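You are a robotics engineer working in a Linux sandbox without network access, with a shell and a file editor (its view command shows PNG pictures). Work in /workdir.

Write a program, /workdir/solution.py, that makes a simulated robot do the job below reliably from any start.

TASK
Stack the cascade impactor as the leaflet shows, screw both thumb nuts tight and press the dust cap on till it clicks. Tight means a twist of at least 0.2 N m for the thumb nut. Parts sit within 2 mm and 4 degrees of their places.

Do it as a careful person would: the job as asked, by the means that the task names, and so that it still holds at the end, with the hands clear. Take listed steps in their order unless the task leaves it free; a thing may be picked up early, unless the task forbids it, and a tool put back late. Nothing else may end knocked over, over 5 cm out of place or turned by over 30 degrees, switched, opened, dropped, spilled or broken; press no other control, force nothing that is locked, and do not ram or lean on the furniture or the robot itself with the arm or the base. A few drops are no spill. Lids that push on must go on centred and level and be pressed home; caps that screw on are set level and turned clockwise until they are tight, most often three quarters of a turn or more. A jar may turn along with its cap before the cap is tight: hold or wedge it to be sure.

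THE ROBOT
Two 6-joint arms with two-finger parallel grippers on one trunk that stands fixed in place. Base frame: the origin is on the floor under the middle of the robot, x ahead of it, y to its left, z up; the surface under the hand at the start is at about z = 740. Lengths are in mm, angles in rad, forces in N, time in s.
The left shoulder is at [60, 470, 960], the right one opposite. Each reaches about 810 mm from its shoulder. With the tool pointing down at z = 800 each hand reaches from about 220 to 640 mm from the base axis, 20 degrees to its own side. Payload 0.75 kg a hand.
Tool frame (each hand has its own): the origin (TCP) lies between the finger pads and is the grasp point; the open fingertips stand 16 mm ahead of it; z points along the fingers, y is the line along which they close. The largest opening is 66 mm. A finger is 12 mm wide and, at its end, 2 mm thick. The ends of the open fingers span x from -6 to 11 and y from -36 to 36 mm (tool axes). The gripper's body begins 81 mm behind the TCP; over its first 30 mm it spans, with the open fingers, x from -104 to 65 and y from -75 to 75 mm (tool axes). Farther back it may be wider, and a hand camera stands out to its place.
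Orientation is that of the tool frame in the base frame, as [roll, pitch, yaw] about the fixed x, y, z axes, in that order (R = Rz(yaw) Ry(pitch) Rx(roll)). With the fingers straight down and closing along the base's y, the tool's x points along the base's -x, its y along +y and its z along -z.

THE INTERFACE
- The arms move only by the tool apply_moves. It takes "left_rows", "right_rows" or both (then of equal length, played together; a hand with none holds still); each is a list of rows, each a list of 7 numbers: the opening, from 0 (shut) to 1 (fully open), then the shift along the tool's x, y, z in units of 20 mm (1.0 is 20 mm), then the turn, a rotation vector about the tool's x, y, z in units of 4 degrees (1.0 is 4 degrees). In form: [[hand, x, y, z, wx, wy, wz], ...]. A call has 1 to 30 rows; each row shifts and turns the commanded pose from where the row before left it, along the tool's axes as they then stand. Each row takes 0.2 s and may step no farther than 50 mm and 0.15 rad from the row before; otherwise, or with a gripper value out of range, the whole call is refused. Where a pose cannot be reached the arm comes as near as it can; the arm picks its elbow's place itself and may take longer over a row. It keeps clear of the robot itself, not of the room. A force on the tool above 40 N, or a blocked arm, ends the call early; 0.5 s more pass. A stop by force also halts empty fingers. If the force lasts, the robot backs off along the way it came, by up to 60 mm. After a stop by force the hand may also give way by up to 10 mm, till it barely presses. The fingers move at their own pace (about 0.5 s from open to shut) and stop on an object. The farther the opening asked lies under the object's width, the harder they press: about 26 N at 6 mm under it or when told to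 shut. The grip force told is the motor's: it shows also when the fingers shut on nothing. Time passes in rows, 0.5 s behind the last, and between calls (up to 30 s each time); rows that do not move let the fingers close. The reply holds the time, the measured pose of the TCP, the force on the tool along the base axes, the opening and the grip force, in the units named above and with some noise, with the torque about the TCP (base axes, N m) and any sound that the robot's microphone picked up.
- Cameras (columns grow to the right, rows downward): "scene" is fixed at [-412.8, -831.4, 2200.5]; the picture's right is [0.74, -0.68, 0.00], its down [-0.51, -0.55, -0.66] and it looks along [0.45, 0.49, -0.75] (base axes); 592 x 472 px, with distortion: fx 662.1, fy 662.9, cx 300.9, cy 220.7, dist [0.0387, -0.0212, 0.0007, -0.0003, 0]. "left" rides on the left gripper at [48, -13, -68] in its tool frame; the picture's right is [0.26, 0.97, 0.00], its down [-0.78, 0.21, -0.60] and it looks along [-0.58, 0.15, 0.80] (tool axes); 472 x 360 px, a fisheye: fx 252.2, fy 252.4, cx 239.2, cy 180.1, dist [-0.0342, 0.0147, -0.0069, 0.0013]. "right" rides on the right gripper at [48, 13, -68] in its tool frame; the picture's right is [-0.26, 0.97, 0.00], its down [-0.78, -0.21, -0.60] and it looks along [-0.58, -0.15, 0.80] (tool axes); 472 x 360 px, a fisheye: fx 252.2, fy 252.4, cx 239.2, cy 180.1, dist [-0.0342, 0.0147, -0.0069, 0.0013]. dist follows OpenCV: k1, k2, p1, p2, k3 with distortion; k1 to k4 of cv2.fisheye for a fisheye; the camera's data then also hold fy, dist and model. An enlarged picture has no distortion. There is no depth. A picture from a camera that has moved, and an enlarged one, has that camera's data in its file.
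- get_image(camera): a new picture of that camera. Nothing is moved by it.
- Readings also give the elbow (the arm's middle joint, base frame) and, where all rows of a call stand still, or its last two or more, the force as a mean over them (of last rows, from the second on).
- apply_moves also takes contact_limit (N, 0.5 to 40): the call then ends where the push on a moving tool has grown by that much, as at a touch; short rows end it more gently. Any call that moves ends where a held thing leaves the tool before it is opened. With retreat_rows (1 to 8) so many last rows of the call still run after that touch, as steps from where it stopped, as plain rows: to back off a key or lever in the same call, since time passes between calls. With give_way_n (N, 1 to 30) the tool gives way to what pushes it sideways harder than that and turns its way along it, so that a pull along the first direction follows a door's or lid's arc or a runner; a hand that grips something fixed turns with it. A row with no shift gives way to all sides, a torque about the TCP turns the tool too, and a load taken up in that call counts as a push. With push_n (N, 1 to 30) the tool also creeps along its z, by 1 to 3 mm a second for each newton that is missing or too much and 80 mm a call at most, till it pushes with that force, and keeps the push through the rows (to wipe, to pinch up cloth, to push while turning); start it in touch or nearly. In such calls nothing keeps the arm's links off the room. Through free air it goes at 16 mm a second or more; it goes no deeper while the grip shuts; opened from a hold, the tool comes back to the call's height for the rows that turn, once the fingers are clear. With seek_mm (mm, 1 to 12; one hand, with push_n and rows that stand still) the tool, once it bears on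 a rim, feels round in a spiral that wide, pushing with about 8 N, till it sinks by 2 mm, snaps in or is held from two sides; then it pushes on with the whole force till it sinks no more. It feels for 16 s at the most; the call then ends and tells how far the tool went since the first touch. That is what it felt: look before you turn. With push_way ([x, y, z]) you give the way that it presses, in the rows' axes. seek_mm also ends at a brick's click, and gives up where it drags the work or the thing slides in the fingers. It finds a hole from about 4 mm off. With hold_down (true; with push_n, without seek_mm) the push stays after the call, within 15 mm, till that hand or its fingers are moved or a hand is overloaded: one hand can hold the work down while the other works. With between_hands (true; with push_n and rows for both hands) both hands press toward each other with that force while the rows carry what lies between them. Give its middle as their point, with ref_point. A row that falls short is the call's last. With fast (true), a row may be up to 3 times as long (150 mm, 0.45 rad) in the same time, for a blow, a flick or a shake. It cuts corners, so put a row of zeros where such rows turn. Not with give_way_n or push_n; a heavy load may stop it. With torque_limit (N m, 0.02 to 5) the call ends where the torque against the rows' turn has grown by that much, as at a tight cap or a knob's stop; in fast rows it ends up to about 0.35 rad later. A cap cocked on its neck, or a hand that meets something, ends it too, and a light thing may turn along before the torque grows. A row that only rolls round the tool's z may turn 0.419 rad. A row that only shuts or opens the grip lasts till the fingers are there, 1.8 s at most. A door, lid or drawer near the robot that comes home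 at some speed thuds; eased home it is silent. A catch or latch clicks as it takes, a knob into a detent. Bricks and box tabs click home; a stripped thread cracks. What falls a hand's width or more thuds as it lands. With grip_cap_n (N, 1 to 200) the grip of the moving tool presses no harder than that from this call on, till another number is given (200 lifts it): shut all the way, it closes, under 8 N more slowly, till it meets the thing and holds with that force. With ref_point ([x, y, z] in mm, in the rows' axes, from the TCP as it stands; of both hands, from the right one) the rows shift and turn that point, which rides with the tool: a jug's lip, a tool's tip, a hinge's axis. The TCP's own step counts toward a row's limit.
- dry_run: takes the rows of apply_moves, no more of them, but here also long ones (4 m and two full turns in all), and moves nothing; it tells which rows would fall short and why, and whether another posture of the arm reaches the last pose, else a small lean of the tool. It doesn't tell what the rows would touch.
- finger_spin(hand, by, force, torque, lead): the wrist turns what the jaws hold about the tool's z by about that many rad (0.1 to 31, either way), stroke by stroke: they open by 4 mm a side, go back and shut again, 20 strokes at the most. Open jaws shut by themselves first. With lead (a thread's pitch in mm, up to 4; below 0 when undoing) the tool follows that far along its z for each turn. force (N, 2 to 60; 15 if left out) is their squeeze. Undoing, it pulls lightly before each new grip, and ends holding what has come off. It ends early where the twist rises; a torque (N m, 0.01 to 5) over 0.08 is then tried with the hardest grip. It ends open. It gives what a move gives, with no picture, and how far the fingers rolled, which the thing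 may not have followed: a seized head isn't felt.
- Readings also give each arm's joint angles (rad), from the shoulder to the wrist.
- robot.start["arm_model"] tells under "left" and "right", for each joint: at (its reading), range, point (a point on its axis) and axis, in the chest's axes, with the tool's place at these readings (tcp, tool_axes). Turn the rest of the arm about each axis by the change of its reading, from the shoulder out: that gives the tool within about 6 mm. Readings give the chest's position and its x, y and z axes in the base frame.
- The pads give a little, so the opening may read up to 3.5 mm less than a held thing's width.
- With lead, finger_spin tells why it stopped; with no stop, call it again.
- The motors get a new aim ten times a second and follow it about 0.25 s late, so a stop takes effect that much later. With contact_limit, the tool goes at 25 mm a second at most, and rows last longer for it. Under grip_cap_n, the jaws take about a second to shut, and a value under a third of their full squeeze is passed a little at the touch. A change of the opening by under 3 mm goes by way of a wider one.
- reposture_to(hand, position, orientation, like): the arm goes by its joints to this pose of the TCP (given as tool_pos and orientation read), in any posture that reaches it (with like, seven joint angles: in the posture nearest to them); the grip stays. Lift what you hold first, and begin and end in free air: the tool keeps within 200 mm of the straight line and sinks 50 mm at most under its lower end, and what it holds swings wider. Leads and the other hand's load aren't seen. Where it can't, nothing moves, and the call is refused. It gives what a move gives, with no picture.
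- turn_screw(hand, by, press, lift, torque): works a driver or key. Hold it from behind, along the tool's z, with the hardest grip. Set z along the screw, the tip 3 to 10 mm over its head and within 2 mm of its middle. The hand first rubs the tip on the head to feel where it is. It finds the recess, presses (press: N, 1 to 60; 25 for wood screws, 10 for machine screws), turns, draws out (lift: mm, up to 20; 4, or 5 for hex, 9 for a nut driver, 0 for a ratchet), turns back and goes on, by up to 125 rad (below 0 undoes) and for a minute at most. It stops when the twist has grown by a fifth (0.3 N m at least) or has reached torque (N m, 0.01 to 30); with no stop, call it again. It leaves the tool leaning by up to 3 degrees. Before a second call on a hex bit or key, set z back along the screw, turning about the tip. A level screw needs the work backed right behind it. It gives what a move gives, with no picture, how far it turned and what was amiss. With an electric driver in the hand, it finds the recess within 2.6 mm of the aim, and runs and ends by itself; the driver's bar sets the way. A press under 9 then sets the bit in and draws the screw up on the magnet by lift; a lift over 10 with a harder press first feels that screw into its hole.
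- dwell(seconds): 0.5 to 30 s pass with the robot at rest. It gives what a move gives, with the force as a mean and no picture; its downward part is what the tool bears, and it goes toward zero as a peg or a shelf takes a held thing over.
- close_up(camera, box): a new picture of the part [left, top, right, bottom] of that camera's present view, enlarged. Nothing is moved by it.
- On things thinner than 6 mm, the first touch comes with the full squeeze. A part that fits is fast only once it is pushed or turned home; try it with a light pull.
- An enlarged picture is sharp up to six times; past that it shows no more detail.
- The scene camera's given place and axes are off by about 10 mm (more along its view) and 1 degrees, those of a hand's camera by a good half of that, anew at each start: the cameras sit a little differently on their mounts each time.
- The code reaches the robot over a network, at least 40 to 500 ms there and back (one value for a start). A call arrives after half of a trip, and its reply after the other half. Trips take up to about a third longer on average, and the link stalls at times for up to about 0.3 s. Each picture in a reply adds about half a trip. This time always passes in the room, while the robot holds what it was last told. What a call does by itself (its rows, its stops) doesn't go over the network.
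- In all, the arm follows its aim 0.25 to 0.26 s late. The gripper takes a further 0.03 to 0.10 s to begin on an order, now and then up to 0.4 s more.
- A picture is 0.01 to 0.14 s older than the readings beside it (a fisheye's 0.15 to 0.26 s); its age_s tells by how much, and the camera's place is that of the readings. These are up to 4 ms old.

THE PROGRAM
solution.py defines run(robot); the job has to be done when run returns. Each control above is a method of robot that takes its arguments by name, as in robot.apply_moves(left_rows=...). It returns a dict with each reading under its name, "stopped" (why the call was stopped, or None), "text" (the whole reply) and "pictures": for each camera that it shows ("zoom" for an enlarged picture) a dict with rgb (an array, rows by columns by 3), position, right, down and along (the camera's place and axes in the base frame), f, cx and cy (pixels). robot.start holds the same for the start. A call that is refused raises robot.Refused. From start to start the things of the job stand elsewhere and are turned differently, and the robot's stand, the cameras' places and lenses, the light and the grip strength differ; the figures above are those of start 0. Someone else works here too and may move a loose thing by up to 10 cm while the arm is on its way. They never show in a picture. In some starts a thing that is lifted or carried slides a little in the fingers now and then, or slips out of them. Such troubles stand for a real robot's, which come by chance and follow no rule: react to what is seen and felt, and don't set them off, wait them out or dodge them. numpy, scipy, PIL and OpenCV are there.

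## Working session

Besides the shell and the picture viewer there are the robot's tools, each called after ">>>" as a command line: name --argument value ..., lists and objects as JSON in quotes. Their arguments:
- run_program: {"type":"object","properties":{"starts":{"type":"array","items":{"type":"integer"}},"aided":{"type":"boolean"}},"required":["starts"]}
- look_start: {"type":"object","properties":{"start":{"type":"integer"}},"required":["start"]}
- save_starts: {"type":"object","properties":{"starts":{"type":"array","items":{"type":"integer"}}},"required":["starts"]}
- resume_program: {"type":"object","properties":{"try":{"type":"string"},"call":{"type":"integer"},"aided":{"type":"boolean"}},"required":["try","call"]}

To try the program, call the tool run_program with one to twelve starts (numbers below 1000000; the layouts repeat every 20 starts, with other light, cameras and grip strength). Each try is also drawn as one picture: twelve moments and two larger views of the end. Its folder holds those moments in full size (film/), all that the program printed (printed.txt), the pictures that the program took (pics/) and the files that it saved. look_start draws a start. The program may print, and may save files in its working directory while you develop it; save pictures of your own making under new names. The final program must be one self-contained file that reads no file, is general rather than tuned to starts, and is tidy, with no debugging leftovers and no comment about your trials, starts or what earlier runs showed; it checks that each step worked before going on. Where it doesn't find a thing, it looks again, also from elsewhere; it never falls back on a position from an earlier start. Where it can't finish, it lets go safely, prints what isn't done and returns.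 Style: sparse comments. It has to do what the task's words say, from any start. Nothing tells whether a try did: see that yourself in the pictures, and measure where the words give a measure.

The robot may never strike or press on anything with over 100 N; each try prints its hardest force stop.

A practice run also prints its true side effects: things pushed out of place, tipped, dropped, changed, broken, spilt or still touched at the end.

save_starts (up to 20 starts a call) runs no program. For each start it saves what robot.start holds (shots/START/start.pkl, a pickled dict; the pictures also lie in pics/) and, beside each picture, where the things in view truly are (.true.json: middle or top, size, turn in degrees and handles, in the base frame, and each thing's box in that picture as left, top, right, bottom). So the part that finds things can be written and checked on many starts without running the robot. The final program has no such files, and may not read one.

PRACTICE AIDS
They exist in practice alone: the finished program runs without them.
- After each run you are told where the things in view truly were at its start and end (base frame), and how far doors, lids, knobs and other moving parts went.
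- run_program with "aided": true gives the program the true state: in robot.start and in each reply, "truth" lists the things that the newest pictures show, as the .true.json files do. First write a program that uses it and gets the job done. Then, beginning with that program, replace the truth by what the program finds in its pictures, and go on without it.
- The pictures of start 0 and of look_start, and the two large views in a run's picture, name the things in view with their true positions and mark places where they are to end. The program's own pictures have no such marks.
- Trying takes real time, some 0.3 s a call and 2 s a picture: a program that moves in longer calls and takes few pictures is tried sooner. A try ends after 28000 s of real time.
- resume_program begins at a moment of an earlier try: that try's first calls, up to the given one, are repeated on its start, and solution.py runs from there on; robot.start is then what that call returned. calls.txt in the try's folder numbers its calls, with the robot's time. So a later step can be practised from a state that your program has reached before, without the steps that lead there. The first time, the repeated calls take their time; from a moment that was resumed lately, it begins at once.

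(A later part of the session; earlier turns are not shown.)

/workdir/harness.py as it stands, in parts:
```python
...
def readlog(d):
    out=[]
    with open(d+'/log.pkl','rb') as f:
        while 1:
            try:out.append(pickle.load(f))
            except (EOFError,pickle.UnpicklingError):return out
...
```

```bash
cd /workdir && export OMP_NUM_THREADS=1 && cat > tmp/lg2.py <<'E'
import sys;sys.path[:0]=['/workdir']
from harness import *
d,a,b,nm=sys.argv[1:5]
last=None
for x in readlog('runs/'+d)[int(a):int(b)]:
    r=x['r'];s=[(t['name'][-4:],t['centre'],t.get('turn',t.get('yaw')),t['tilt']) for t in r.get('truth',[]) if any(k in t['name'] for k in nm.split(',')) and t['centre'][2]>770]
    if s and s!=last:print(x['n'],x['name'][:5],r.get('time_s'),s)
    last=s or last
E
python tmp/lg2.py 029_start68 560 860 base,nut
```

```text
560 apply 1194.2 [('base', [415.0, -29.0, 834.0], 102.0, 0), (' nut', [405.0, 18.0, 957.0], 25.0, 6)]
561 apply 1197.4 [('base', [415.0, -29.0, 834.0], 102.0, 0), (' nut', [462.0, -26.0, 1011.0], 25.0, 6)]
563 apply 1201.7 [('base', [415.0, -29.0, 834.0], 102.0, 0), (' nut', [428.0, 12.0, 960.0], 25.0, 2)]
565 apply 1205.0 [('base', [415.0, -29.0, 834.0], 102.0, 0), (' nut', [405.0, 18.0, 942.0], 25.0, 2)]
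566 apply 1206.7 [('base', [415.0, -29.0, 834.0], 102.0, 0), (' nut', [404.0, 18.0, 937.0], 25.0, 1)]
567 apply 1208.3 [('base', [415.0, -29.0, 834.0], 102.0, 0), (' nut', [404.0, 18.0, 938.0], 25.0, 1)]
568 apply 1210.1 [('base', [415.0, -29.0, 834.0], 102.0, 0), (' nut', [406.0, 18.0, 936.0], 25.0, 1)]
569 apply 1211.7 [('base', [415.0, -29.0, 834.0], 102.0, 0), (' nut', [406.0, 20.0, 938.0], 25.0, 2)]
570 apply 1213.2 [('base', [415.0, -29.0, 834.0], 102.0, 0), (' nut', [405.0, 19.0, 939.0], 25.0, 2)]
571 apply 1215.8 [('base', [415.0, -29.0, 835.0], 102.0, 0), (' nut', [405.0, 19.0, 935.0], 25.0, 2)]
572 apply 1218.8 [('base', [415.0, -29.0, 834.0], 102.0, 0), (' nut', [405.0, 18.0, 958.0], 25.0, 1)]
573 apply 1221.6 [('base', [415.0, -29.0, 834.0], 102.0, 0), (' nut', [461.0, -33.0, 1007.0], 26.0, 1)]
575 apply 1224.9 [('base', [415.0, -29.0, 834.0], 102.0, 0), (' nut', [429.0, 11.0, 960.0], 25.0, 2)]
577 apply 1228.1 [('base', [415.0, -29.0, 834.0], 102.0, 0), (' nut', [406.0, 20.0, 944.0], 25.0, 2)]
578 apply 1229.9 [('base', [415.0, -29.0, 834.0], 102.0, 0), (' nut', [405.0, 20.0, 939.0], 26.0, 1)]
579 apply 1232.5 [('base', [415.0, -29.0, 834.0], 102.0, 0), (' nut', [407.0, 22.0, 936.0], 26.0, 1)]
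580 apply 1235.5 [('base', [415.0, -29.0, 834.0], 102.0, 0), (' nut', [406.0, 20.0, 961.0], 26.0, 1)]
581 apply 1238.3 [('base', [415.0, -29.0, 834.0], 102.0, 0), (' nut', [461.0, -34.0, 1006.0], 26.0, 1)]
583 apply 1241.7 [('base', [415.0, -29.0, 834.0], 102.0, 0), (' nut', [429.0, 11.0, 961.0], 25.0, 1)]
585 apply 1245.1 [('base', [415.0, -29.0, 834.0], 102.0, 0), (' nut', [406.0, 17.0, 944.0], 26.0, 2)]
586 apply 1246.9 [('base', [415.0, -29.0, 834.0], 102.0, 0), (' nut', [404.0, 16.0, 937.0], 26.0, 1)]
590 apply 1254.0 [('base', [415.0, -29.0, 834.0], 102.0, 0), (' nut', [405.0, 18.0, 932.0], 26.0, 0)]
603 apply 1281.7 [('base', [416.0, -27.0, 834.0], 103.0, 0), (' nut', [405.0, 20.0, 933.0], 26.0, 0)]
604 apply 1285.9 [('base', [418.0, -27.0, 835.0], 102.0, 0), (' nut', [408.0, 20.0, 932.0], -91.0, 0)]
605 apply 1287.9 [('base', [418.0, -27.0, 834.0], 102.0, 0), (' nut', [408.0, 20.0, 932.0], -91.0, 0)]
612 apply 1299.9 [('base', [419.0, -25.0, 834.0], 104.0, 0), (' nut', [407.0, 21.0, 932.0], -91.0, 0)]
613 apply 1304.1 [('base', [421.0, -24.0, 835.0], 102.0, 0), (' nut', [411.0, 22.0, 932.0], 149.0, 0)]
614 apply 1305.7 [('base', [421.0, -24.0, 834.0], 102.0, 0), (' nut', [410.0, 23.0, 932.0], 149.0, 0)]
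622 apply 1322.0 [('base', [423.0, -24.0, 835.0], 101.0, 0), (' nut', [414.0, 23.0, 931.0], 30.0, 0)]
623 apply 1324.0 [('base', [423.0, -24.0, 834.0], 100.0, 0), (' nut', [414.0, 23.0, 931.0], 30.0, 0)]
630 apply 1336.2 [('base', [423.0, -24.0, 834.0], 101.0, 0), (' nut', [414.0, 24.0, 931.0], 30.0, 0)]
631 apply 1340.4 [('base', [425.0, -23.0, 834.0], 98.0, 0), (' nut', [419.0, 25.0, 931.0], -89.0, 0)]
637 apply 1351.7 [('base', [426.0, -21.0, 834.0], 99.0, 0), (' nut', [418.0, 26.0, 931.0], -90.0, 0)]
638 apply 1355.9 [('base', [430.0, -20.0, 835.0], 96.0, 0), (' nut', [425.0, 28.0, 930.0], 150.0, 0)]
639 apply 1357.0 [('base', [430.0, -20.0, 834.0], 96.0, 0), (' nut', [425.0, 28.0, 930.0], 150.0, 0)]
640 apply 1361.8 [('base', [430.0, -20.0, 834.0], 96.0, 0), (' nut', [425.0, 28.0, 930.0], 151.0, 0)]
646 apply 1369.7 [('base', [431.0, -19.0, 834.0], 98.0, 0), (' nut', [425.0, 29.0, 930.0], 150.0, 0)]
647 apply 1373.9 [('base', [432.0, -18.0, 835.0], 96.0, 0), (' nut', [427.0, 29.0, 930.0], 30.0, 0)]
648 apply 1375.7 [('base', [432.0, -18.0, 834.0], 96.0, 0), (' nut', [427.0, 30.0, 930.0], 30.0, 0)]
654 apply 1389.2 [('base', [434.0, -17.0, 835.0], 95.0, 0), (' nut', [430.0, 31.0, 930.0], -90.0, 0)]
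655 apply 1390.8 [('base', [434.0, -17.0, 834.0], 95.0, 0), (' nut', [430.0, 31.0, 930.0], -90.0, 0)]
662 apply 1402.8 [('base', [435.0, -16.0, 834.0], 95.0, 0), (' nut', [430.0, 32.0, 930.0], -90.0, 0)]
663 apply 1407.0 [('base', [437.0, -15.0, 834.0], 93.0, 0), (' nut', [435.0, 33.0, 929.0], 151.0, 0)]
729 apply 1569.6 [('base', [438.0, -14.0, 834.0], 94.0, 0), (' nut', [435.0, 34.0, 929.0], 148.0, 0)]
730 apply 1573.8 [('base', [440.0, -13.0, 834.0], 92.0, 0), (' nut', [438.0, 35.0, 929.0], 25.0, 0)]
738 apply 1587.2 [('base', [440.0, -12.0, 834.0], 93.0, 0), (' nut', [437.0, 36.0, 929.0], 23.0, 0)]
739 apply 1591.4 [('base', [443.0, -10.0, 834.0], 91.0, 0), (' nut', [442.0, 38.0, 928.0], -97.0, 0)]
741 apply 1598.0 [('base', [443.0, -10.0, 834.0], 91.0, 0), (' nut', [442.0, 38.0, 928.0], -96.0, 0)]
747 apply 1605.4 [('base', [443.0, -9.0, 835.0], 92.0, 0), (' nut', [442.0, 39.0, 928.0], -98.0, 0)]
748 apply 1609.6 [('base', [445.0, -8.0, 834.0], 90.0, 0), (' nut', [445.0, 40.0, 928.0], 142.0, 0)]
808 apply 1760.7 [('base', [446.0, -6.0, 834.0], 92.0, 0), (' nut', [444.0, 42.0, 928.0], 142.0, 0)]
809 apply 1764.9 [('base', [448.0, -6.0, 834.0], 90.0, 0), (' nut', [448.0, 42.0, 928.0], 22.0, 0)]
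817 apply 1778.0 [('base', [448.0, -5.0, 835.0], 91.0, 0), (' nut', [447.0, 43.0, 928.0], 22.0, 0)]
818 apply 1782.1 [('base', [450.0, -4.0, 834.0], 89.0, 0), (' nut', [451.0, 44.0, 927.0], -97.0, 0)]
824 apply 1792.5 [('base', [450.0, -4.0, 835.0], 89.0, 0), (' nut', [451.0, 44.0, 927.0], -98.0, 0)]
825 apply 1796.7 [('base', [452.0, -3.0, 834.0], 88.0, 0), (' nut', [454.0, 45.0, 927.0], 143.0, 0)]
833 apply 1811.1 [('base', [453.0, -2.0, 834.0], 89.0, 0), (' nut', [454.0, 46.0, 927.0], 142.0, 0)]
834 apply 1815.4 [('base', [456.0, -1.0, 834.0], 86.0, 0), (' nut', [459.0, 47.0, 926.0], 23.0, 0)]
842 apply 1829.0 [('base', [456.0, 0.0, 834.0], 87.0, 0), (' nut', [459.0, 48.0, 926.0], 22.0, 0)]
843 apply 1830.7 [('base', [456.0, 0.0, 834.0], 87.0, 0), (' nut', [459.0, 48.0, 926.0], -8.0, 0)]
844 apply 1832.3 [('base', [457.0, 0.0, 835.0], 86.0, 0), (' nut', [460.0, 48.0, 926.0], -30.0, 0)]
845 apply 1833.8 [('base', [457.0, 0.0, 834.0], 86.0, 0), (' nut', [461.0, 48.0, 926.0], -53.0, 0)]
846 apply 1835.4 [('base', [458.0, 0.0, 834.0], 85.0, 0), (' nut', [462.0, 48.0, 926.0], -75.0, 0)]
847 apply 1837.0 [('base', [458.0, 0.0, 834.0], 85.0, 0), (' nut', [462.0, 48.0, 926.0], -98.0, 0)]
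853 apply 1848.3 [('base', [458.0, 1.0, 834.0], 86.0, 0), (' nut', [462.0, 49.0, 926.0], -99.0, 0)]
854 apply 1850.0 [('base', [458.0, 1.0, 834.0], 86.0, 0), (' nut', [462.0, 49.0, 926.0], -129.0, 0)]
855 apply 1851.6 [('base', [459.0, 2.0, 834.0], 85.0, 0), (' nut', [463.0, 50.0, 926.0], -151.0, 0)]
856 apply 1853.2 [('base', [460.0, 2.0, 834.0], 85.0, 0), (' nut', [464.0, 50.0, 926.0], -173.0, 0)]
857 apply 1854.7 [('base', [461.0, 2.0, 834.0], 84.0, 0), (' nut', [466.0, 50.0, 926.0], 165.0, 0)]
858 apply 1856.3 [('base', [461.0, 2.0, 834.0], 84.0, 0), (' nut', [466.0, 50.0, 925.0], 142.0, 0)]
```

```bash
cd /workdir && sed -n '21,60p;141,160p;201,273p' runs/029_start68/out.txt | cut -c1-170
```

```text
53 == collection plate left [5.5 0.4 3.8] [73.4 10.8 57.   0.   2. ]
56 look left [] 2 [  1.3  -2.2  -3.8 -14.7   8.5  -1.4]
58 look left [] 2 [ 0.3  0.2 -0.3  2.1  0.6  3.5]
59 at grip [-0.1 -0.2 -0.5  1.8  2.2  1.1]
62 load [0.4, 0.64, 0.65, 0.66, 0.64, 0.64] [-0.6  2.6 -0.5  0.3 -0.8 -0.5] 48.5
62 look left [] 1 [-0.2  0.1 -0.1 -0.1  0.9  0.7]
65 load [0.3, 0.6, 0.51, 0.5, 0.6, 0.6] [ 3.5  0.1  2.1 -0.2  0.7  0.2] 48.2
65 look left [] 4 [-0.2  0.8 -2.5 10.7 -2.6 -5. ]
68 load [0.6, 0.57, 0.49, 0.6, 0.6, 0.52] [ 0.  -0.  -0.   0.   0.1 -0.1] 48.2
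68 look left [] 2 [-0.  -0.2 -1.   2.2 -0.9 -1.4]
68 sight 0.48 48 [-0.4  0.3 -0.3  0.  -0.   0. ]
68 sight 0.74 270 [-0.3  0.4  0.2 -0.  -0.   0. ]
68 sight 0.75 504 [ 0.1 -0.1 -0.6  0.1  0.  -7.2]
68 sight 0.74 194 [-0.1 -0.  -0.2  0.1  0.  -7. ]
70 above [-0.3 -0.   7.4  1.6  2.5 -1. ] [-1.3  1.7 -0.2]
71 down [ 0.4 -0.8 -0.2 -2.2 -4.9  0.6] [ 0.9 -2.6 -0.7]
71 centred [ 0.2 -0.4] [ 0.4 -0.8 -0.2]
74 look left [] 2 [-0.  -0.   0.4 -1.2 -0.9  0.2]
74 load [0.38, 0.54, 0.57, 0.57, 0.57, 0.57] [-3.  -0.6 -0.6 -0.2 -0.1  0.4] 54.2
74 seat [0.6 0.6 0. ] [-0.1 -0.2]
76 == blue stage left [7.5 1.6 3.3] [22.8 11.5 57.   0.   7.5]
79 look left [] 1 [-0.7  0.3  0.3 -1.6  2.6  0.9]
81 look left [] 1 [-0.2 -0.2 -0.5  0.  -0.   1. ]
85 at grip [ 0.6 -0.6  1.3 -4.1 -5.  -1.2]
88 load [0.56, 0.64, 0.64, 0.64, 0.64, 0.65] [ 0.2  3.  -0.9  0.   0.3 -0.1] 48.5
88 look left [] 0 [-0.   0.   0.  -0.1 -0.  -0. ]
91 load [0.65, 0.65, 0.63, 0.64, 0.65, 0.65] [ 0.  0.  0. -0.  0. -0.] 48.5
91 look left [] 4 [ 0.1 -0.1  0.2  1.3 -1.  -0.7]
93 load [0.65, 0.64, 0.64, 0.65, 0.65, 0.65] [-0.3 -0.1  0.3  0.2 -1.  -0.2] 48.5
93 look left [] 2 [-0.2  0.  -0.6  0.4 -0.7  1. ]
93 sight 0.54 208 [-0.1 -0.7 -0.2  0.  -0.   0. ]
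93 sight 0.67 246 [ 0.4 -0.7  0.   0.   0.  -0. ]
93 sight 0.76 431 [ 0.2  0.2 -0.5 -0.   0.  -1.1]
93 sight 0.8 190 [-0.   0.1 -0.2  0.   0.  -0.8]
99 above [-0.8  0.4  6.1  2.6  2.3 -4.2] [-0.2  2.7 -1.9]
100 down [ 0.  -0.7  0.3 -3.4 -1.4 -1. ] [ 1.2 -5.1 -1.8]
100 centred [-0.4  0.8] [ 0.  -0.8  0.3]
103 look left [] 2 [ 0.1 -0.1  0.1 -0.2 -0.3 -0.7]
103 load [0.36, 0.56, 0.53, 0.6, 0.6, 0.59] [ 1.2 -0.5  2.1  0.1 -0.2 -0.2] 53.5
103 seat [ 1.  -0.2  0.1] [-0.3  0.3]
196 == collection plate left [8.2 2.4 4.4] [78.6 11.9 47.   0.   5.7]
198 look left [] 2 [ 0.6 -0.2 -0.1 -0.3  0.4 -2.2]
200 look left [] 1 [-0.1  0.1 -0.1 -0.1 -0.1  0.4]
202 at grip [ 0.4 -0.6  0.2  1.3  3.4 -0.1]
205 load [0.73, 0.74, 0.7, 0.74, 0.73, 0.73] [-0.   3.  -0.3 -0.4  0.   0.5] 48.2
205 look left [] 1 [ 0.1 -0.2 -0.  -0.4  0.5 -0.9]
207 load [0.69, 0.69, 0.68, 0.68, 0.68, 0.68] [ 0.1  0.  -0.1  0.1 -0.1 -0.1] 48.2
207 look left [] 2 [-0.3  0.2 -0.1 -0.2 -0.7  1.3]
207 SETBACK the collection plate has slid too far in the fingers
211 load [0.77, 0.77, 0.75, 0.78, 0.78, 0.75] [-0.1 -0.   0.1  0.1  0.1 -0.1] 48.5
211 look left [] 1 [0.1 0.5 0.3 0.7 0.1 0.7]
216 look left ['collection plate'] 2 [-0.  -0.3  0.3 -0.  -0.3 -1.6]
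247 review [('red stage', 6), ('yoke bar', 7), ('dust cap', 3), ('base', 0), ('inlet cone', 6), ('collection plate', 0), ('thumb nut', 7), ('thumb nut', 2)] lost ['base',
247 found [('base', True, 11, array([415.3, -27.7, -78. ])), ('collection plate', True, 8, array([381.5, 119.2,  -0.1]))]
251 look left [] 2 [ 0.7  1.  -0.2 -2.  -0.4 -0.3]
254 look left [] 2 [ 0.1  0.9  0.2  0.9  0.4 -0.2]
257 look left [] 1 [ 0.3 -0.7 -0.1 -0.4  0.   0.5]
260 look left [] 3 [-0.4  0.1  0.3 -2.6 -1.1 -0.5]
260 examine collection plate [381.3 119.1 750.5] [(0, 132, 0.71), (0, 137, 0.71), (3, 168, 0.68), (8, -40, 0.59), (175, -49, 0.57), (173, -47, 0.57), (9, 23, 0.57), (13, 
260 stray 193.00765144301408
320 == inlet cone left [5.3 0.9 3.7] [24.9  1.4 52.   0.   0.6]
323 look left [] 1 [-0.  -0.1 -0.4  1.6  0.8  0.4]
325 look left [] 1 [ 0.2 -0.1 -0.5  0.3 -0.4  0.4]
328 at grip [-0.7  0.   0.1 -0.1  0.5 -1.1]
331 load [0.45, 0.72, 0.61, 0.73, 0.72, 0.6] [ 0.6  2.6 -0.6  0.5  0.8 -0.7] 48.5
331 look left [] 0 [-0.   0.   0.1 -0.   0.  -0. ]
332 SETBACK left arm: stopped in row 10 (left hand): the held thing left the tool; the commanded pose is now the measured one
364 review [('yoke bar', 5), ('dust cap', 4), ('base', 0), ('inlet cone', 0), ('thumb nut', 5), ('thumb nut', 4)] lost ['base', 'inlet cone']
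364 found [('base', True, 10, array([415.2, -27.9, -78.3])), ('inlet cone', True, 8, array([455.9, 217.3,   0. ]))]
368 look left [] 2 [ 0.   0.3 -0.   0.4 -0.9 -1.7]
371 look left [] 0 [ 0.  -0.2  0.  -0.1  0.3  0.9]
374 look left [] 0 [ 0.  -0.   0.  -0.   0.1  0.2]
377 look left [] 2 [ 0.2 -0.1  0.  -1.7  1.1  1.6]
377 examine inlet cone [455.6 217.4 750.7] [(0, 135, 0.78), (0, 135, 0.78), (0, 145, 0.78), (0, 146, 0.77), (0, 149, 0.77), (0, 141, 0.77), (0, 147, 0.77), (0, 151, 0.77)
377 stray 288.024125157339
378 == inlet cone left [0.5 0.2 0.2] [245.1 250.  -36.4   0.    0.1]
380 look left [] 1 [-0.2 -0.2 -0.1  1.  -0.8 -1.3]
382 look left [] 1 [-0.1 -0.1 -0.2  0.2 -0.1 -0. ]
384 at grip [ 0.6 -0.2  0.4 -0.4  0.7 -1.7]
387 load [0.64, 0.77, 0.6, 0.78, 0.78, 0.78] [ 0.3  2.8 -0.7 -0.4  0.1 -0.3] 48.5
387 look left [] 0 [ 0.  0.  0.  0. -0. -0.]
389 load [0.75, 0.75, 0.49, 0.74, 0.74, 0.74] [ 0.  0.  0.  0. -0.  0.] 48.5
389 look left [] 0 [ 0.  0.  0.  0. -0. -0.]
394 look left [] 1 [-0.1  0.  -0.2  0.5 -0.2  0.2]
395 == inlet cone left [5.1 0.5 3.8] [400.2  11.7  57.    0.    0.6]
398 look left [] 1 [-0.1 -0.   0.  -0.5  0.5 -0.1]
400 look left [] 1 [ 0.2 -0.  -0.4  0.6 -0.4  0.5]
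404 at grip [-0.5 -0.7 -0.6 -0.4  1.7 -2.3]
407 load [0.44, 0.72, 0.58, 0.72, 0.73, 0.58] [ 0.3  2.9 -0.6 -0.1  0.9  0.1] 48.0
407 look left [] 0 [-0.   0.   0.1 -0.   0.  -0. ]
410 load [0.7, 0.7, 0.63, 0.7, 0.7, 0.64] [-0.1 -0.   0.3  0.   0.1 -0. ] 48.0
410 look left [] 1 [-0.1  0.1  0.7 -0.6 -0.6 -0.1]
410 SETBACK the inlet cone has slid too far in the fingers
415 load [0.74, 0.74, 0.69, 0.75, 0.75, 0.69] [-0.2  0.1  0.1 -0.1 -0.3  0.1] 48.0
415 look left [] 0 [-0.  -0.  -0.1  0.3  0.4 -0.1]
420 look left ['inlet cone'] 1 [ 0.1  0.1  0.2 -0.5 -0.8  0.3]
451 review [('yoke bar', 4), ('dust cap', 3), ('base', 0), ('inlet cone', 0), ('thumb nut', 4), ('thumb nut', 2)] lost ['base', 'inlet cone']
451 found [('base', True, 12, array([414.9, -27.8, -78.2])), ('inlet cone', True, 9, array([424.2, 158.2,   1.1]))]
455 look left [] 2 [ 0.   0.7 -0.2  0.4  0.2 -1.1]
458 look left [] 1 [-0.4  0.2  0.3 -0.2 -0.7  0.9]
461 look left [] 1 [ 0.2 -0.5 -0.2 -0.7  0.4 -0.2]
464 look left [] 2 [ 0.1  0.2  0.1 -0.2  0.8  0.8]
464 examine inlet cone [424.  158.5 750.5] [(0, -105, 0.77), (0, -102, 0.77), (0, -107, 0.77), (0, -105, 0.76), (0, -105, 0.76), (0, -99, 0.76), (0, -103, 0.76), (180, -3
464 stray 236.78242624946586
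465 == inlet cone left [0.1 0.  0. ] [-44.5 320.    7.7   0.    0. ]
467 look left [] 1 [ 0.  -0.2 -0.1  0.3 -0.5 -0.6]
469 look left [] 1 [ 0.2 -0.1 -0.1  0.   0.2 -0.1]
470 at grip [-0.6  0.  -0.3  1.8  3.3  0. ]
473 load [0.37, 0.79, 0.77, 0.8, 0.8, 0.8] [ 0.3  2.7 -0.9  0.4  0.5 -0.1] 48.0
473 look left [] 0 [-0.  0.  0.  0. -0. -0.]
475 load [0.79, 0.79, 0.74, 0.79, 0.79, 0.77] [ 0.  -0.  -0.1  0.   0.   0. ] 48.0
475 look left [] 1 [-0.2 -0.2  0.4 -1.   0.4 -0.5]
480 look left [] 1 [-0.1  0.1 -0.2  0.2  0.5  0.2]
481 == inlet cone left [6.5 0.5 5.4] [19.9 -3.2 47.   0.   0.4]
483 look left [] 2 [ 0.4  0.4 -0.  -0.4 -1.6  1.1]
485 look left [] 1 [ 0.2 -0.1 -0.6 -0.  -0.2  0.1]
487 at grip [ 0.1 -0.1  0.1  0.8  2.4 -1.9]
490 load [0.39, 0.71, 0.68, 0.72, 0.71, 0.68] [ 0.3  2.6 -0.5  0.7  0.6 -0.7] 48.5
490 look left [] 0 [-0.1 -0.   0.1  0.2  0.1 -0.1]
492 load [0.71, 0.72, 0.62, 0.71, 0.71, 0.7] [-0.1  0.1  0.1 -0.1 -0.1  0.1] 48.5
492 look left [] 1 [-0.2  0.   0.4  1.4  0.7  0. ]
494 load [0.71, 0.71, 0.63, 0.71, 0.71, 0.63] [-0.1  0.   0.1 -0.  -0.   0. ] 48.5
494 look left [] 1 [-0.  -0.  -0.1  0.8 -1.  -0.1]
494 sight 0.55 47 [-0.1  0.5 -0.1 -0.  -0.   0. ]
494 sight 0.7 202 [ 0.2  0.5 -0.2 -0.   0.   0. ]
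494 sight 0.75 173 [-0.1 -0.1  0.  -0.  -0.  -1.2]
494 sight 0.66 106 [ 0.   0.  -0.  -0.  -0.  -0.9]
495 above [-0.   0.4  6.1  4.8  1.1  1.7] [-0.7  1.6 -1. ]
496 down [ 0.9 -0.2  1.  -1.8 -4.9  8.4] [ 0.1 -1.2  1.5]
498 centred [-0.2 -0.5] [-0.4  0.4  0.7]
501 look left [] 1 [ 0.  -0.  -0.  -0.9 -0.4 -0. ]
501 load [0.77, 0.76, 0.75, 0.77, 0.76, 0.75] [-0.6  0.1  2.1  0.4  0.6 -0.4] 54.0
501 seat [1.5 0.2 0.1] [0.6 0.2]
```

```bash
cd /workdir && sed -n 1,260p src/g_world.py
```

```text
from f_colour import *
import itertools
from harness import note  # dev

# Per arm: joint offsets, sag under weight, the root's pose, the hand's pose, and what is left over nearby.
ARM_ERRORS = np.r_[[0.05] * 6, [0.003, 0.006, 0.015, 0.015], [5.0] * 3, [0.012] * 3, [1.0] * 3, [0.006] * 3,
                   [0.5] * 3, [0.002] * 3]
LEFT_OVER = slice(22, 28)
RIGID, PLAY, ASKEW = spread(0.1, 0.001), spread((0.6, 0.6, 0.3), (0.005, 0.005, 0.012)), spread((0.4, 0.4, 1.5), 0.07)


def weight_torques(side, q):
    axes, points = joint_axes(side, q)
    loads = ((7.8, 0.3 * points[1] + 0.7 * points[2], 2), (7.4, (points[2] + points[3]) / 2, 3),
             (7.8, points[3] + 80 * axes[5], 6))
    torques = np.zeros(6)
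    for weight, place, joints in loads:
        lever = place - points[:joints]
        torques[:joints] += weight * (axes[:joints, 1] * lever[:, 0] - axes[:joints, 0] * lever[:, 1]) / 1000
    return torques


def camera_mount(side):
    s = 1 if side == 'right' else -1
    axes = [[-0.256 * s, -0.7757, -0.577], [0.9667, -0.2053 * s, -0.1528 * s], [0, -0.5967, 0.8024]]
    return frame(rot(rotvec(axes)), [47.7, 12.65 * s, -68.3])


def grounded(fit, view):
    """A fit slid along its line of sight onto the table."""
    eye, point = view.pose[:3, 3], fit.pose[:3, 3]
    return fit._replace(pose=frame(fit.pose[:3, :3], eye + (point - eye) * (TABLE - eye[2]) / (point[2] - eye[2])))


class Thing:
    def __init__(self, name, slot):
        self.name, self.slot = name, slot
        self.known, self.doubtful = False, False
        self.loose, self.built_in = True, False
        self.waist = (KINDS[name].tip_height + 5) * UP
        self.lay(0.0)

    def lay(self, tip, floor=0.0):
        """Takes the part to lie tipped about y and this high above the table, with its waist over its origin."""
        kind = KINDS[self.name]
        self.tip, self.floor, self.lie = tip, floor, np.eye(4)
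        self.fallen, self.sideways = bool(tip or floor), np.sin(tip) > 0.01
        if self.fallen:
            waist = rot_y(tip) @ self.waist
            rise = floor - Placed(kind.solids, frame(rot_y(tip))).fixed[:, 2].min()
            self.lie = frame(rot_y(tip), (-waist[0], 0, rise))
            solid = Placed(kind.solids, self.lie)
            kind = kind._replace(solids=[solid], radius=np.hypot(*solid.fixed[:, :2].T).max(),
                                 height=solid.fixed[:, 2].max(), tip_height=max(waist[2] + rise - 5, floor + 2))
        self.kind, self.solids = kind, list(kind.solids)

    def yaws(self, step):
        span = 360 if self.sideways else 180 if self.name == 'yoke bar' else step
        return np.radians(np.arange(0, span, step))

    def turns(self):
        """Orientations that it may have after a fall."""
        if self.name == 'yoke bar':
            return [rot_z(yaw) @ rot_y(tip) for yaw in np.radians(range(0, 180, 4)) for tip in (-0.3, -0.15, 0, 0.15, 0.3)]
        return [rot_z(yaw) @ rot_y(tip) for tip in np.radians(range(0, 181, 15))
                for yaw in np.linspace(0, 2 * np.pi, int(24 * np.sin(tip)) + 1, endpoint=False)]


class World:
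    """A Kalman filter over both arms' errors and the places of the things on the table."""

    def __init__(self):
        n = len(ARM_ERRORS)
        self.arm_slot = {'left': slice(0, n), 'right': slice(n, 2 * n)}
        names = [name for name, kind in KINDS.items() for _ in range(kind.count)]
        self.things = [Thing(name, slice(2 * n + 3 * k, 2 * n + 3 * k + 3)) for k, name in enumerate(names)]
        self.base = self.named('base')[0]
        self.rigid, self.rings, self.yoke = list(self.base.solids), [], []
        self.mount = {side: camera_mount(side) for side in SHOULDER}
        self.x = np.zeros(2 * n + 3 * len(names))
        self.leaflet, self.plans = None, []
        self.loosen()

    def named(self, name):
        return [t for t in self.things if t.name == name]

    def on_table(self):
        return [t for t in self.things if t.known and t.loose]

    def build_in(self, part, place):
        placed = Placed(part.solids, frame(None, place))
        {'thumb nut': self.rigid, 'yoke bar': self.yoke}.get(part.name, self.rings).append(placed)
        self.base.solids.append(placed)
        part.built_in = True

    def room(self, thing, P):
        """How far these points are from all other things."""
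        others = [distance(t.solids, apply(inv(self.pose(t)), P)) for t in self.on_table() if t is not thing]
        return np.min(others, 0, initial=np.inf)

    def loosen(self):
        self.P = np.diag(np.square(np.r_[ARM_ERRORS, ARM_ERRORS, [30, 30, 0.2] * len(self.things)]))
        self.last_q = {}

    def put(self, thing, T, doubt):
        k = thing.slot
        self.x[k], self.P[k], self.P[:, k] = (*T[:2, 3], np.arctan2(T[1, 0], T[0, 0])), 0, 0
        self.P[k, k] = np.diag(np.square([doubt, doubt, doubt / 100]))
        thing.known = True

    def unsettle(self, thing, doubt):
        self.P[thing.slot, thing.slot] += np.diag(np.square([doubt, doubt, doubt / 100]))

    def pose(self, thing):
        x, y, yaw = self.x[thing.slot]
        return frame(rot_z(yaw), (x, y, TABLE))

    def ends(self, side, e):
        root = frame(None, SHOULDER[side]) @ frame(rot(e[13:16]), e[10:13]) @ frame(None, -SHOULDER[side])
        return root, frame(rot(e[19:22]), e[16:19])

    def bend(self, side, q, e):
        return e[:6] + np.r_[0, e[6:10], 0] * weight_torques(side, q)

    def tool(self, side, q, e=None):
        """The tool's true pose at these joint readings."""
        e = self.x[self.arm_slot[side]] if e is None else e
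        root, hand = self.ends(side, e)
        return nudge(root @ forward(side, q + self.bend(side, q, e)) @ hand, e[LEFT_OVER])

    def camera(self, view):
        return self.tool(view.side, view.q) @ self.mount[view.side]

    def joints(self, side, T, near=None, margin=0.02):
        """The joint readings at which the tool truly has this pose."""
        e = self.x[self.arm_slot[side]]
        root, hand = self.ends(side, e)
        true = inverse(side, inv(root) @ nudge(T, -e[LEFT_OVER]) @ inv(hand), near)
        if true is None:
            return None
        q = true - self.bend(side, true - e[:6], e)
        straight = np.arctan2(UPPER_ARM[0], UPPER_ARM[2])
        free = np.all(q > Q_LOW + margin) and np.all(q < Q_HIGH - margin)
        return q if free and min(q[2], true[2]) > straight + 0.1 + 2 * margin else None

    def enter(self, view):
        """Lets the left-over error fade with the way travelled since this arm's last picture."""
        side = view.side
        keep = np.exp(-np.linalg.norm(view.q - self.last_q.get(side, view.q + 9)) / 0.7)
        k = np.arange(len(self.x))[self.arm_slot[side]][LEFT_OVER]
        self.x[k] *= keep
        self.P[k] *= keep
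        self.P[:, k] *= keep
        self.P[k, k] += (1.06 - keep**2) * ARM_ERRORS[LEFT_OVER] ** 2
        self.last_q[side] = view.q
        e = self.x[self.arm_slot[side]]
        T = self.tool(side, view.q)
        view.sway = np.stack([difference(self.tool(side, view.q, e + d), T) / d.sum()
                              for d in np.diag(ARM_ERRORS / 100)], 1)
        view.pose = T @ self.mount[side]

    def sensitivity(self, view, thing):
        """How the thing's seeming pose in this picture depends on the state."""
        lever = self.pose(thing)[:3, 3] - (view.pose @ inv(self.mount[view.side]))[:3, 3]
        A = np.zeros((6, len(self.x)))
        A[:, self.arm_slot[view.side]] = -np.r_[view.sway[:3] + np.cross(view.sway[3:].T, lever).T, view.sway[3:]]
        A[[0, 1, 5], thing.slot] = np.eye(3)
        return A

    def block(self, view, thing, solids):
        """Tells the picture what may stand between its camera and these solids of a thing."""
        eye, goal = view.pose[:3, 3], self.pose(thing)[:3, 3]
        line = np.linspace(eye, goal, 15)
        rest = [s for s in thing.solids if s not in solids]
        view.blockers = view.carried + [(rest, inv(view.pose) @ self.pose(thing))] * bool(rest)
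        for other in self.on_table():
            T = self.pose(other)
            low = line[line[:, 2] < TABLE + other.kind.height + 5]
            if other is not thing and np.linalg.norm(T[:2, 3] - eye[:2]) < np.linalg.norm((goal - eye)[:2]) + 30 and \
                    np.linalg.norm(low[:, :2] - T[:2, 3], axis=1).min() < other.kind.radius + thing.kind.radius:
                view.blockers.append((other.solids, inv(view.pose) @ T))

    def measure(self, view, thing, start=None, solids=None):
        """Fits a thing, or some of its solids, where it is expected or at `start`."""
        T, solids = self.pose(thing), solids or thing.solids
        self.block(view, thing, solids)
        A = self.sensitivity(view, thing)
        slack = A @ self.P @ A.T + spread(0.4, 0.004) + ASKEW * thing.fallen
        far = np.linalg.norm(T[:3, 3] - view.pose[:3, 3])
        if start is None:
            doubt = np.sqrt(np.linalg.eigvalsh(slack[:3, :3])[-1])
            start = T
            if doubt * view.f[0] / far > 0.8 and thing is not self.base:
                start = view.search(solids, T, int(np.clip(3 * doubt * view.f[0] / far, 3, 16)))[1]
        widths = (4, 3, 2, 1.5, 1, 1) if thing is self.base else (2.5, 1.5, 1, 1)
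        return view.fit(solids, start, 2 * slack, T, widths)

    def absorb(self, view, thing, fit, floor=spread(0.15, 0.01)):
        """Takes a fit into the filter, unless it is poor or contradicts what is known."""
        if fit.match < 0.4 or (fit.points < 45 if thing is self.base else fit.shown < 0.5):
            return False
        A, floor = self.sensitivity(view, thing), floor + ASKEW * thing.fallen
        sight = fit.pose[:3, 3] - view.pose[:3, 3]
        pixel_area = sight @ sight / view.f[0] ** 2
        floor[:3, :3] += pixel_area * (np.outer(sight, sight) * (0.35 / thing.kind.radius) ** 2 + 0.2**2 * np.eye(3))
        temper = np.linalg.inv(np.eye(6) + fit.information @ floor)
        H = temper @ fit.information
        b = H @ difference(fit.pose, self.pose(thing)) + temper @ fit.slope
        C = A @ self.P @ A.T
        S = np.linalg.inv(np.eye(6) + H @ C)
        if (S @ b) @ (C + floor) @ (S @ b) > 40:
            return False
        gain = self.P @ A.T @ S
        self.x += gain @ b
        self.P -= gain @ H @ A @ self.P
        self.P = (self.P + self.P.T) / 2
        view.pose = self.camera(view)
        return True

    def confirm(self, view, thing):
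        fit = self.measure(view, thing)
        if thing is not self.base:
            return self.absorb(view, thing, fit)
        # The parts on the base have play, so each group of them is fitted by itself.
        seen = inv(view.pose) @ fit.pose
        return any([self.absorb(view, thing, self.measure(view, thing, view.pose @ seen, solids), floor)
                    for solids, floor in ((self.rings, PLAY), (self.yoke, PLAY), (self.rigid, RIGID)) if solids])

    def candidates(self, view, plan, thing, slabs=()):
        """Fits of such a thing wherever the picture shows one standing on the table, best first."""
        view.blockers, is_base, fits = view.carried, thing is self.base, []
        if is_base:
            guesses = [[T @ frame(rot_z(turn)) for turn in (-0.04, 0, 0.04)] for T in slabs]
        elif thing.name == 'yoke bar':
            guesses = [[frame(rot_z(yaw), (*p, TABLE))] for p, yaw in plan.bars()]
        else:
            guesses = [[frame(None, (*p, TABLE))] for p in plan.spots(thing.kind.zones)]
        for group in guesses:
            outline = thing.solids[:2]
            reach = int(8 * view.f[0] / np.linalg.norm(group[0][:3, 3] - view.pose[:3, 3]))
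            T = max((view.search(outline, T, reach, (0.96, 1.0, 1.04)) for T in group), key=lambda found: found[0])[1]
            fit = view.fit(outline, T, spread(8.0, (0.02, 0.02, 0.1)))
            if is_base:
                fit = view.fit(thing.solids, fit.pose, spread(8.0, (0.02, 0.02, 0.1)), widths=(4, 3, 2, 1.5, 1, 1))
            if fit.match > 0.42 and fit.shown > 0.6:
                fits.append(fit)
        return sorted(fits, key=lambda fit: -fit.match)

    def anchor(self, view):
        """Ties a picture to the parts that are alone in their colour."""
        self.enter(view)
        plan, to_camera = Plan(view), inv(view.pose)
        found = [(thing, self.candidates(view, plan, thing)) for thing in self.things if thing.name in LANDMARKS]
        for thing, fits in sorted((f for f in found if f[1]), key=lambda f: -f[1][0].match):
            T = view.pose @ to_camera @ fits[0].pose
            was_known = thing.known
            if not was_known:
                self.put(thing, T, 30.0)
            thing.known = self.absorb(view, thing, self.measure(view, thing, T)) or was_known
```

```bash
cd /workdir && sed -n 260,380p src/g_world.py; cat src/e_fit.py; grep -n "FINGER\|def fingers" -A3 src/d_shapes.py | head -80
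```

```text
    def locate(self, views, things):
        """Puts each thing where most of these pictures show one of its kind that is not yet accounted for."""
        for view in views:
            view.pose = self.camera(view)
        plans = self.plans = [Plan(view) for view in views]
        sightings = {}
        yaws = self.x[self.base.slot][2] + np.radians(np.arange(-90, 90, 3))
        slabs = list(itertools.islice(bare_patches(plans, slab_template, yaws), 3))
        for thing in things:
            thing.known = False
        for thing in things:
            if thing.name not in sightings:
                sightings[thing.name] = [grounded(fit, view) for view, plan in zip(views, plans)
                                         for fit in self.candidates(view, plan, thing, slabs)]
            fits = [f for f in sightings[thing.name] if self.room(thing, f.pose[:3, 3] + 7 * UP) > 5]
            groups = [[g for g in fits if np.linalg.norm(g.pose[:2, 3] - f.pose[:2, 3]) < 12] for f in fits]
            if groups:
                best = max(groups, key=lambda group: sum(f.match**3 for f in group))
                self.put(thing, max(best, key=lambda f: f.match**6 * f.information[0, 0]).pose, 5.0)

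    def traces(self, thing):
        """Points where a fallen part may be: where it was located, and where the last tour showed its colours."""
        colours = ' '.join(zone[0] for zone in thing.kind.zones if zone[0] != 'mat').split()
        votes = sum(p.colour[c] * 1.0 for p in self.plans for c in colours) / sum(p.seen + 0.2 for p in self.plans)
        size = thing.kind.radius / CELL
        score = cv2.GaussianBlur(votes**2, (0, 0), 0.6 * size) - 1.5 * cv2.GaussianBlur(votes**2, (0, 0), 1.6 * size)
        points = [self.pose(thing)[:3, 3] + 15 * UP] * bool(thing.known)
        for _ in range(12):
            peak = np.r_[GRID[np.unravel_index(score.argmax(), score.shape)], TABLE + 15]
            score[np.linalg.norm(GRID - peak[:2], axis=-1) < thing.kind.radius + 10] = -np.inf
            others = [self.pose(t)[:3, 3] for t in self.on_table()]
            points += [peak] * all(np.linalg.norm((peak - other)[:2]) > 12 for other in others)
        return points[:3]

    def examine(self, views, thing, point):
        """Finds from close pictures how a part lies near a point; tells whether it is there."""
        thing.lay(0.0)
        self.put(thing, frame(None, point), 5.0)
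        solids = [Placed(thing.solids, frame(None, -thing.waist))]
        for view in views:
            view.pose = self.camera(view)
            self.block(view, thing, thing.solids)
        point = search_jointly(views, solids, thing.turns(), point, 22)[0][:3, 3]
        fits = [fit_jointly(views, solids, T) for T in search_jointly(views, solids, thing.turns(), point, 11)[:16]]
        match, T = max(fits, key=lambda fit: fit[0])
        note('examine', thing.name, T[:3, 3], [(round(np.degrees(np.arccos(min(P[2, 2], 1)))), round(np.degrees(np.arctan2(P[1, 2], P[0, 2]))), round(float(m), 2)) for m, P in sorted(fits, key=lambda f: -f[0])])  # dev
        thing.known = match > 0.5 and self.room(thing, apply(T, solids[0].fixed)).max() > 4
        if thing.known:
            ahead = unit((T[:3, 0] * np.copysign(1, -T[2, 0]) if thing.name == 'yoke bar' else T[:3, 2]) * [1, 1, 0])
            tip, floor = np.arctan2(ahead @ T[:3, 2], T[2, 2]), apply(T, solids[0].fixed)[:, 2].min() - TABLE
            level = np.sin(tip) < 0.04 + 1.5 / thing.kind.radius
            thing.lay(np.pi * (tip > 1) if level else tip, floor * (floor > 4))
            self.put(thing, frame(rot_z(np.arctan2(ahead[1], ahead[0])), T[:3, 3]), 2.0)
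            thing.doubtful = False
        return thing.known

    def survey(self, views):
        for view in views:
            self.anchor(view)
        self.locate(views, self.things)
        self.leaflet = next(bare_patches(self.plans, leaflet_template, np.radians(np.arange(-10, 11, 2))))
        self.loosen()
        for view in views:
            self.update(view)

    def review(self, views):
        """Finds anew the base and what these pictures do not show standing in its place."""
        for thing in self.things:
            self.unsettle(thing, 1.0)
            if thing.fallen or thing.doubtful:
                thing.lay(0.0)
                thing.known, thing.doubtful = False, True
        base_known, self.base.known = self.base.known, False
        seen = [thing for view in views for thing in self.update(view)]
        lost = [thing for thing in self.things if thing.loose and seen.count(thing) < 2]
        note('review', [(t.name, seen.count(t)) for t in self.things if t.loose], 'lost', [t.name for t in lost])  # dev
        self.locate(views, lost)
        found = []
        for view, thing in itertools.product(views, lost):
            thing.known = thing.known or thing in seen or (thing is self.base and base_known)
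            if thing.known:
                self.enter(view)
                found += [thing] * self.confirm(view, thing)
        note('found', [(t.name, t.known, found.count(t), self.x[t.slot] * [1, 1, 57.3]) for t in lost])  # dev

    def update(self, view, first=()):
        """Refines the state on the nearest things in a picture; gives those that it shows where expected."""
        self.enter(view)
        far = {t: np.linalg.norm(self.pose(t)[:3, 3] - view.pose[:3, 3]) for t in self.on_table()}
        near = sorted((t for t in far if far[t] < 460 and not t.doubtful), key=lambda t: (t not in first, far[t]))
        return [t for t in near if self.confirm(view, t)]

    def find_mount(self, views):
        """Where the camera truly sits on the hand, from the outline of the open fingers."""
        nominal, fits = camera_mount(views[0].side), []
        for view in views:
            view.pose, fingers = nominal, [Fingers(view.gap)]
            T = view.search(fingers, np.eye(4), 45, np.arange(0.84, 1.19, 0.02))[1]
            fits.append(view.fit(fingers, T, spread(5.0, 0.006), np.eye(4)))
        best = max(f.match for f in fits)
        shift = np.median([difference(f.pose, np.eye(4)) for f in fits if f.match >= 0.9 * best], 0)
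        self.mount[views[0].side] = inv(nudge(np.eye(4), shift)) @ nominal

    def mask_fingers(self, view):
        to_camera, gap = inv(self.mount[view.side]), view.gap
        view.blockers = view.carried = [([SolidFingers(gap)], to_camera)]
        covered = np.zeros((view.h, view.w), np.uint8)
        for side in (-1, 1):
            rings = Fingers(gap).sections(side)
            rings = np.concatenate([rings, (rings + rings[:, [1, 3, 0, 2]]) / 2], 1)
            for pair in zip(rings, rings[1:]):
                uv = view.project(apply(to_camera, np.vstack(pair)))
                cv2.fillConvexPoly(covered, cv2.convexHull(np.clip(uv, -3000, 3000).astype(np.int32)), 1)
        view.uncovered = 1 - cv2.dilate(covered, np.ones((7, 7), np.uint8))
from d_shapes import *
from collections import namedtuple

Fit = namedtuple('Fit', 'pose information slope match shown points')


def sample(image, uv):
    uv = np.asarray(uv, np.float32)
    flat = uv.reshape(-1, uv.shape[-2], 2)
    out = cv2.remap(image, flat[..., 0], flat[..., 1], cv2.INTER_LINEAR, borderMode=cv2.BORDER_REPLICATE)
    return out.reshape(uv.shape[:-1] + image.shape[2:])


def nudge(T, d):
    return frame(rot(d[3:]) @ T[:3, :3], T[:3, 3] + d[:3])


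def difference(A, B):
    return np.r_[A[:3, 3] - B[:3, 3], rotvec(A[:3, :3] @ B[:3, :3].T)]


def spread(shift, turn):
    return np.diag(np.square(np.r_[np.broadcast_to(shift, 3), np.broadcast_to(turn, 3)]))


class EdgeView(View):
    """A picture prepared for laying models over its edges."""

    def __init__(self, pic):
        super().__init__(pic)
        self.smooth = cv2.GaussianBlur(self.rgb.astype(np.float32), (0, 0), 0.7)
        tone = np.log(self.smooth + 25)
        gx, gy = cv2.Sobel(tone, -1, 1, 0) / 8, cv2.Sobel(tone, -1, 0, 1) / 8
        power = (gx * gx + gy * gy).sum(-1)
        self.grain = np.dstack([(gx * gx - gy * gy).sum(-1), 2 * (gx * gy).sum(-1)]) / (power + 0.004)[..., None]
        self.inside = np.zeros((self.h, self.w), np.uint8)
        self.inside[3:-3, 3:-3] = 1
        v, u = np.mgrid[:self.h, :self.w]
        self.inside[np.hypot(u - self.c[0], v - self.c[1]) > 0.98 * self.f[0]] = 0
        self.grain *= self.inside[..., None]
        self.blockers = []

    def shows(self, uv):
        k = np.round(uv).astype(int)
        return self.inside[np.clip(k[..., 1], 0, self.h - 1), np.clip(k[..., 0], 0, self.w - 1)] > 0

    def model_edges(self, solids, T):
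        """The edge points of a model that this picture can show, and their share of all that face it."""
        eye = apply(inv(T), self.pose[:3, 3])
        E = np.vstack([s.edges(eye) for s in solids])
        E = E[unhidden(solids, E[:, :3], eye)]
        whole = max(E[:, 6].sum(), 1)
        P = apply(inv(self.pose) @ T, E[:, :3])
        E = E[self.shows(self.project(P)) & (P[:, 2] > 10)]
        for others, B in self.blockers:
            to_blocker = inv(self.pose @ B) @ T
            E = E[unhidden(others, apply(to_blocker, E[:, :3]), apply(to_blocker, eye))]
        return E, E[:, 6].sum() / whole

    def trace(self, E, T):
        """Pixels and unit normals of model edges."""
        M = inv(self.pose) @ T
        uv = self.project(apply(M, E[:, :3]))
        along = self.project(apply(M, E[:, :3] + 0.2 * E[:, 3:6])) - uv
        return uv, unit(along[:, ::-1] * [1, -1])

    def overlays(self, solids, T, reach, scales=(1.0,)):
        """For each scale, how well the model meets the picture's edges at every shift of up to `reach` pixels."""
        E = self.model_edges(solids, T)[0]
        E = E[::len(E) // 150 + 1]
        uv, n = self.trace(E, T)
        origin = self.pixel(T[:3, 3])
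        wanted = (np.c_[n[:, 0] ** 2 - n[:, 1] ** 2, 2 * n[:, 0] * n[:, 1]] * E[:, 6:]).astype(np.float32)
        pad = 2 * reach + 1
        grain = cv2.copyMakeBorder(self.grain, pad, pad, pad, pad, cv2.BORDER_CONSTANT)
        windows = np.lib.stride_tricks.sliding_window_view(grain, (pad, pad), (0, 1))
        for scale in scales:
            k = np.round(origin + (uv - origin) * scale).astype(int) + pad - reach
            k = np.clip(k, 0, [self.w + pad, self.h + pad])
            yield np.einsum('ncvu,nc->vu', windows[k[:, 1], k[:, 0]], wanted) / float(E[:, 6].sum() + 5)

    def search(self, solids, T, reach, scales=(1.0,)):
        """Slides the model over the picture; gives the best score and the pose moved there."""
        scores = np.array(list(self.overlays(solids, T, reach, scales)))
        k, v, u = np.unravel_index(scores.argmax(), scores.shape)
        far = np.linalg.norm(T[:3, 3] - self.pose[:3, 3]) / scales[k]
        sight = self.ray(self.pixel(T[:3, 3]) + [u - reach, v - reach])
        return scores.max(), frame(T[:3, :3], apply(self.pose, sight * far))

    def nearest_edges(self, uv, n, width):
        steps = np.arange(-int(5 * width) - 3, int(5 * width) + 4) * 0.5
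        line = sample(self.smooth, uv[:, None] + steps[:, None] * n[:, None])
        rise = line[:, 2:] - line[:, :-2]
        level = line[:, 2:-2] + 25
        a, b, c = (np.linalg.norm(r / level, axis=-1) for r in (rise[:, :-2], rise[:, 1:-1], rise[:, 2:]))
        place = steps[2:-2] + 0.25 * (a - c) / np.minimum(a - 2 * b + c, -1e-6)
        strength = np.where((b >= a) & (b > c), b * b / (b * b + 0.004), 0)
        pick = np.arange(len(uv)), (strength * np.sqrt(b) * np.exp(-0.5 * (steps[2:-2] / width) ** 2)).argmax(1)
        offset = np.clip(place[pick], steps[0], steps[-1])
        g = unit(sample(self.grain, uv + offset[:, None] * n))
        aligned = g[:, 0] * (n[:, 0] ** 2 - n[:, 1] ** 2) + g[:, 1] * 2 * n[:, 0] * n[:, 1]
        return offset, strength[pick] * np.clip(2 * aligned - 0.8, 0, 1)

    def fit(self, solids, T, slack, prior=None, widths=(2.5, 1.5, 1, 1)):
        """Refines a pose on the edges; slack is the covariance of the prior pose (base axes)."""
        prior = T if prior is None else prior
        pull = np.linalg.inv(slack)
        for k, width in enumerate(widths):
            if k % 2 == 0:
                E, shown = self.model_edges(solids, T)
            if len(E) < 15:
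                return Fit(T, np.zeros((6, 6)), np.zeros(6), 0.0, 0.0, 0)
            uv, n = self.trace(E, T)
            offset, strength = self.nearest_edges(uv, n, width)
            arm = E[:, :3] @ T[:3, :3].T
            G = np.stack([((self.pixel(arm + T[:3, 3] + 0.1 * e) - uv) * n).sum(1) * 10 for e in np.eye(3)], 1)
            J = np.c_[G, np.cross(arm, G)]
            miss = offset
            for _ in range(4):
                w = E[:, 6] * strength / (1 + (miss / (0.6 * width)) ** 2) ** 2
                H = (J * w[:, None]).T @ J
                step = np.linalg.solve(H + pull, J.T @ (w * offset) + pull @ difference(prior, T))
                miss = offset - J @ step
            T = nudge(T, step)
        met = E[:, 6] * np.minimum(2 * strength, 1) * np.exp(-0.5 * (miss / width) ** 2)
        return Fit(T, H, J.T @ (w * miss), met.sum() / E[:, 6].sum(), shown, len(E))


def search_jointly(views, solids, turns, point, span):
    """For each of these orientations, the place near a point that suits all pictures best; best first."""
    places = point + np.mgrid[-15:16, -15:16, -15:16].reshape(3, -1).T * span / 15
    shifts = [np.round(view.pixel(places) - view.pixel(point)).astype(int) for view in views]
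    found = []
    for R in turns:
        total = 0
        for view, shift in zip(views, shifts):
            reach = int(np.abs(shift).max())
            scores = cv2.GaussianBlur(next(view.overlays(solids, frame(R, point), reach)), (0, 0), 0.7 + span / 20)
            total = total + scores[shift[:, 1] + reach, shift[:, 0] + reach]
        found.append((total.max(), frame(R, places[total.argmax()])))
    return [T for _, T in sorted(found, key=lambda f: -f[0])]


def fit_jointly(views, solids, T):
    """Refines a pose on several pictures at once; gives the mean match and the pose."""
    for width in (4, 3, 2, 1.5, 1.5, 1):
        fits = [view.fit(solids, T, spread(0.6 * width, 0.012 * width**2), widths=(width, width)) for view in views]
        weights = [np.linalg.solve(np.eye(6) + f.information @ spread(0.5, 0.01), f.information) for f in fits]
        pull = sum(w @ difference(f.pose, T) for w, f in zip(weights, fits))
        T = nudge(T, np.linalg.solve(sum(weights) + 0.01 * np.eye(6), pull))
    return sum(f.match * f.shown for f in fits) / sum(f.shown + 0.05 for f in fits), T
122:FINGERTIP = 15.6
123-# Sections of a finger: distance from the tip, x from and to, y from and to (beyond half the gap).
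124:FINGER = np.array([[0, -1.2, 8.6, 0, 2], [14, -6.2, 11.5, 1.4, 8.2], [28, -11.2, 14.4, 2.8, 14.3],
125-                   [45, -17.2, 18, 4.5, 21.8], [52, -20.5, 21, 5, 25], [58, -24, 26, 5.3, 27],
126-                   [68, -29, 29.5, 6.3, 28.5], [76, -27, 27, 7, 29], [90, -21, 21, 7, 29]])
127-
--
136:        row = FINGER[section]
137:        return row[1 + x], side * (self.half + row[3 + y]), FINGERTIP - row[0]
138-
139-    def sections(self, side):
140:        return np.array([[self.corner(k, x, y, side) for x in (0, 1) for y in (0, 1)] for k in range(len(FINGER))])
141-
142-    def edges(self, eye):
143-        lines = (((0, 1, 0), (0, 0, 0)), ((0, 0, 0), (3, 0, 0)), ((0, 1, 1), (2, 1, 1)))
--
155:        s, y = FINGERTIP - X[..., 2], np.abs(X[..., 1]) - self.half
156:        x0, x1, y0, y1 = (np.interp(s, FINGER[:, 0], FINGER[:, k]) for k in range(1, 5))
157-        return ((s > -1) & (X[..., 0] > x0 - 1) & (X[..., 0] < x1 + 1) & (y > y0 - 0.3) & (y < y1 + 1)).any(1)
158-
159-
```

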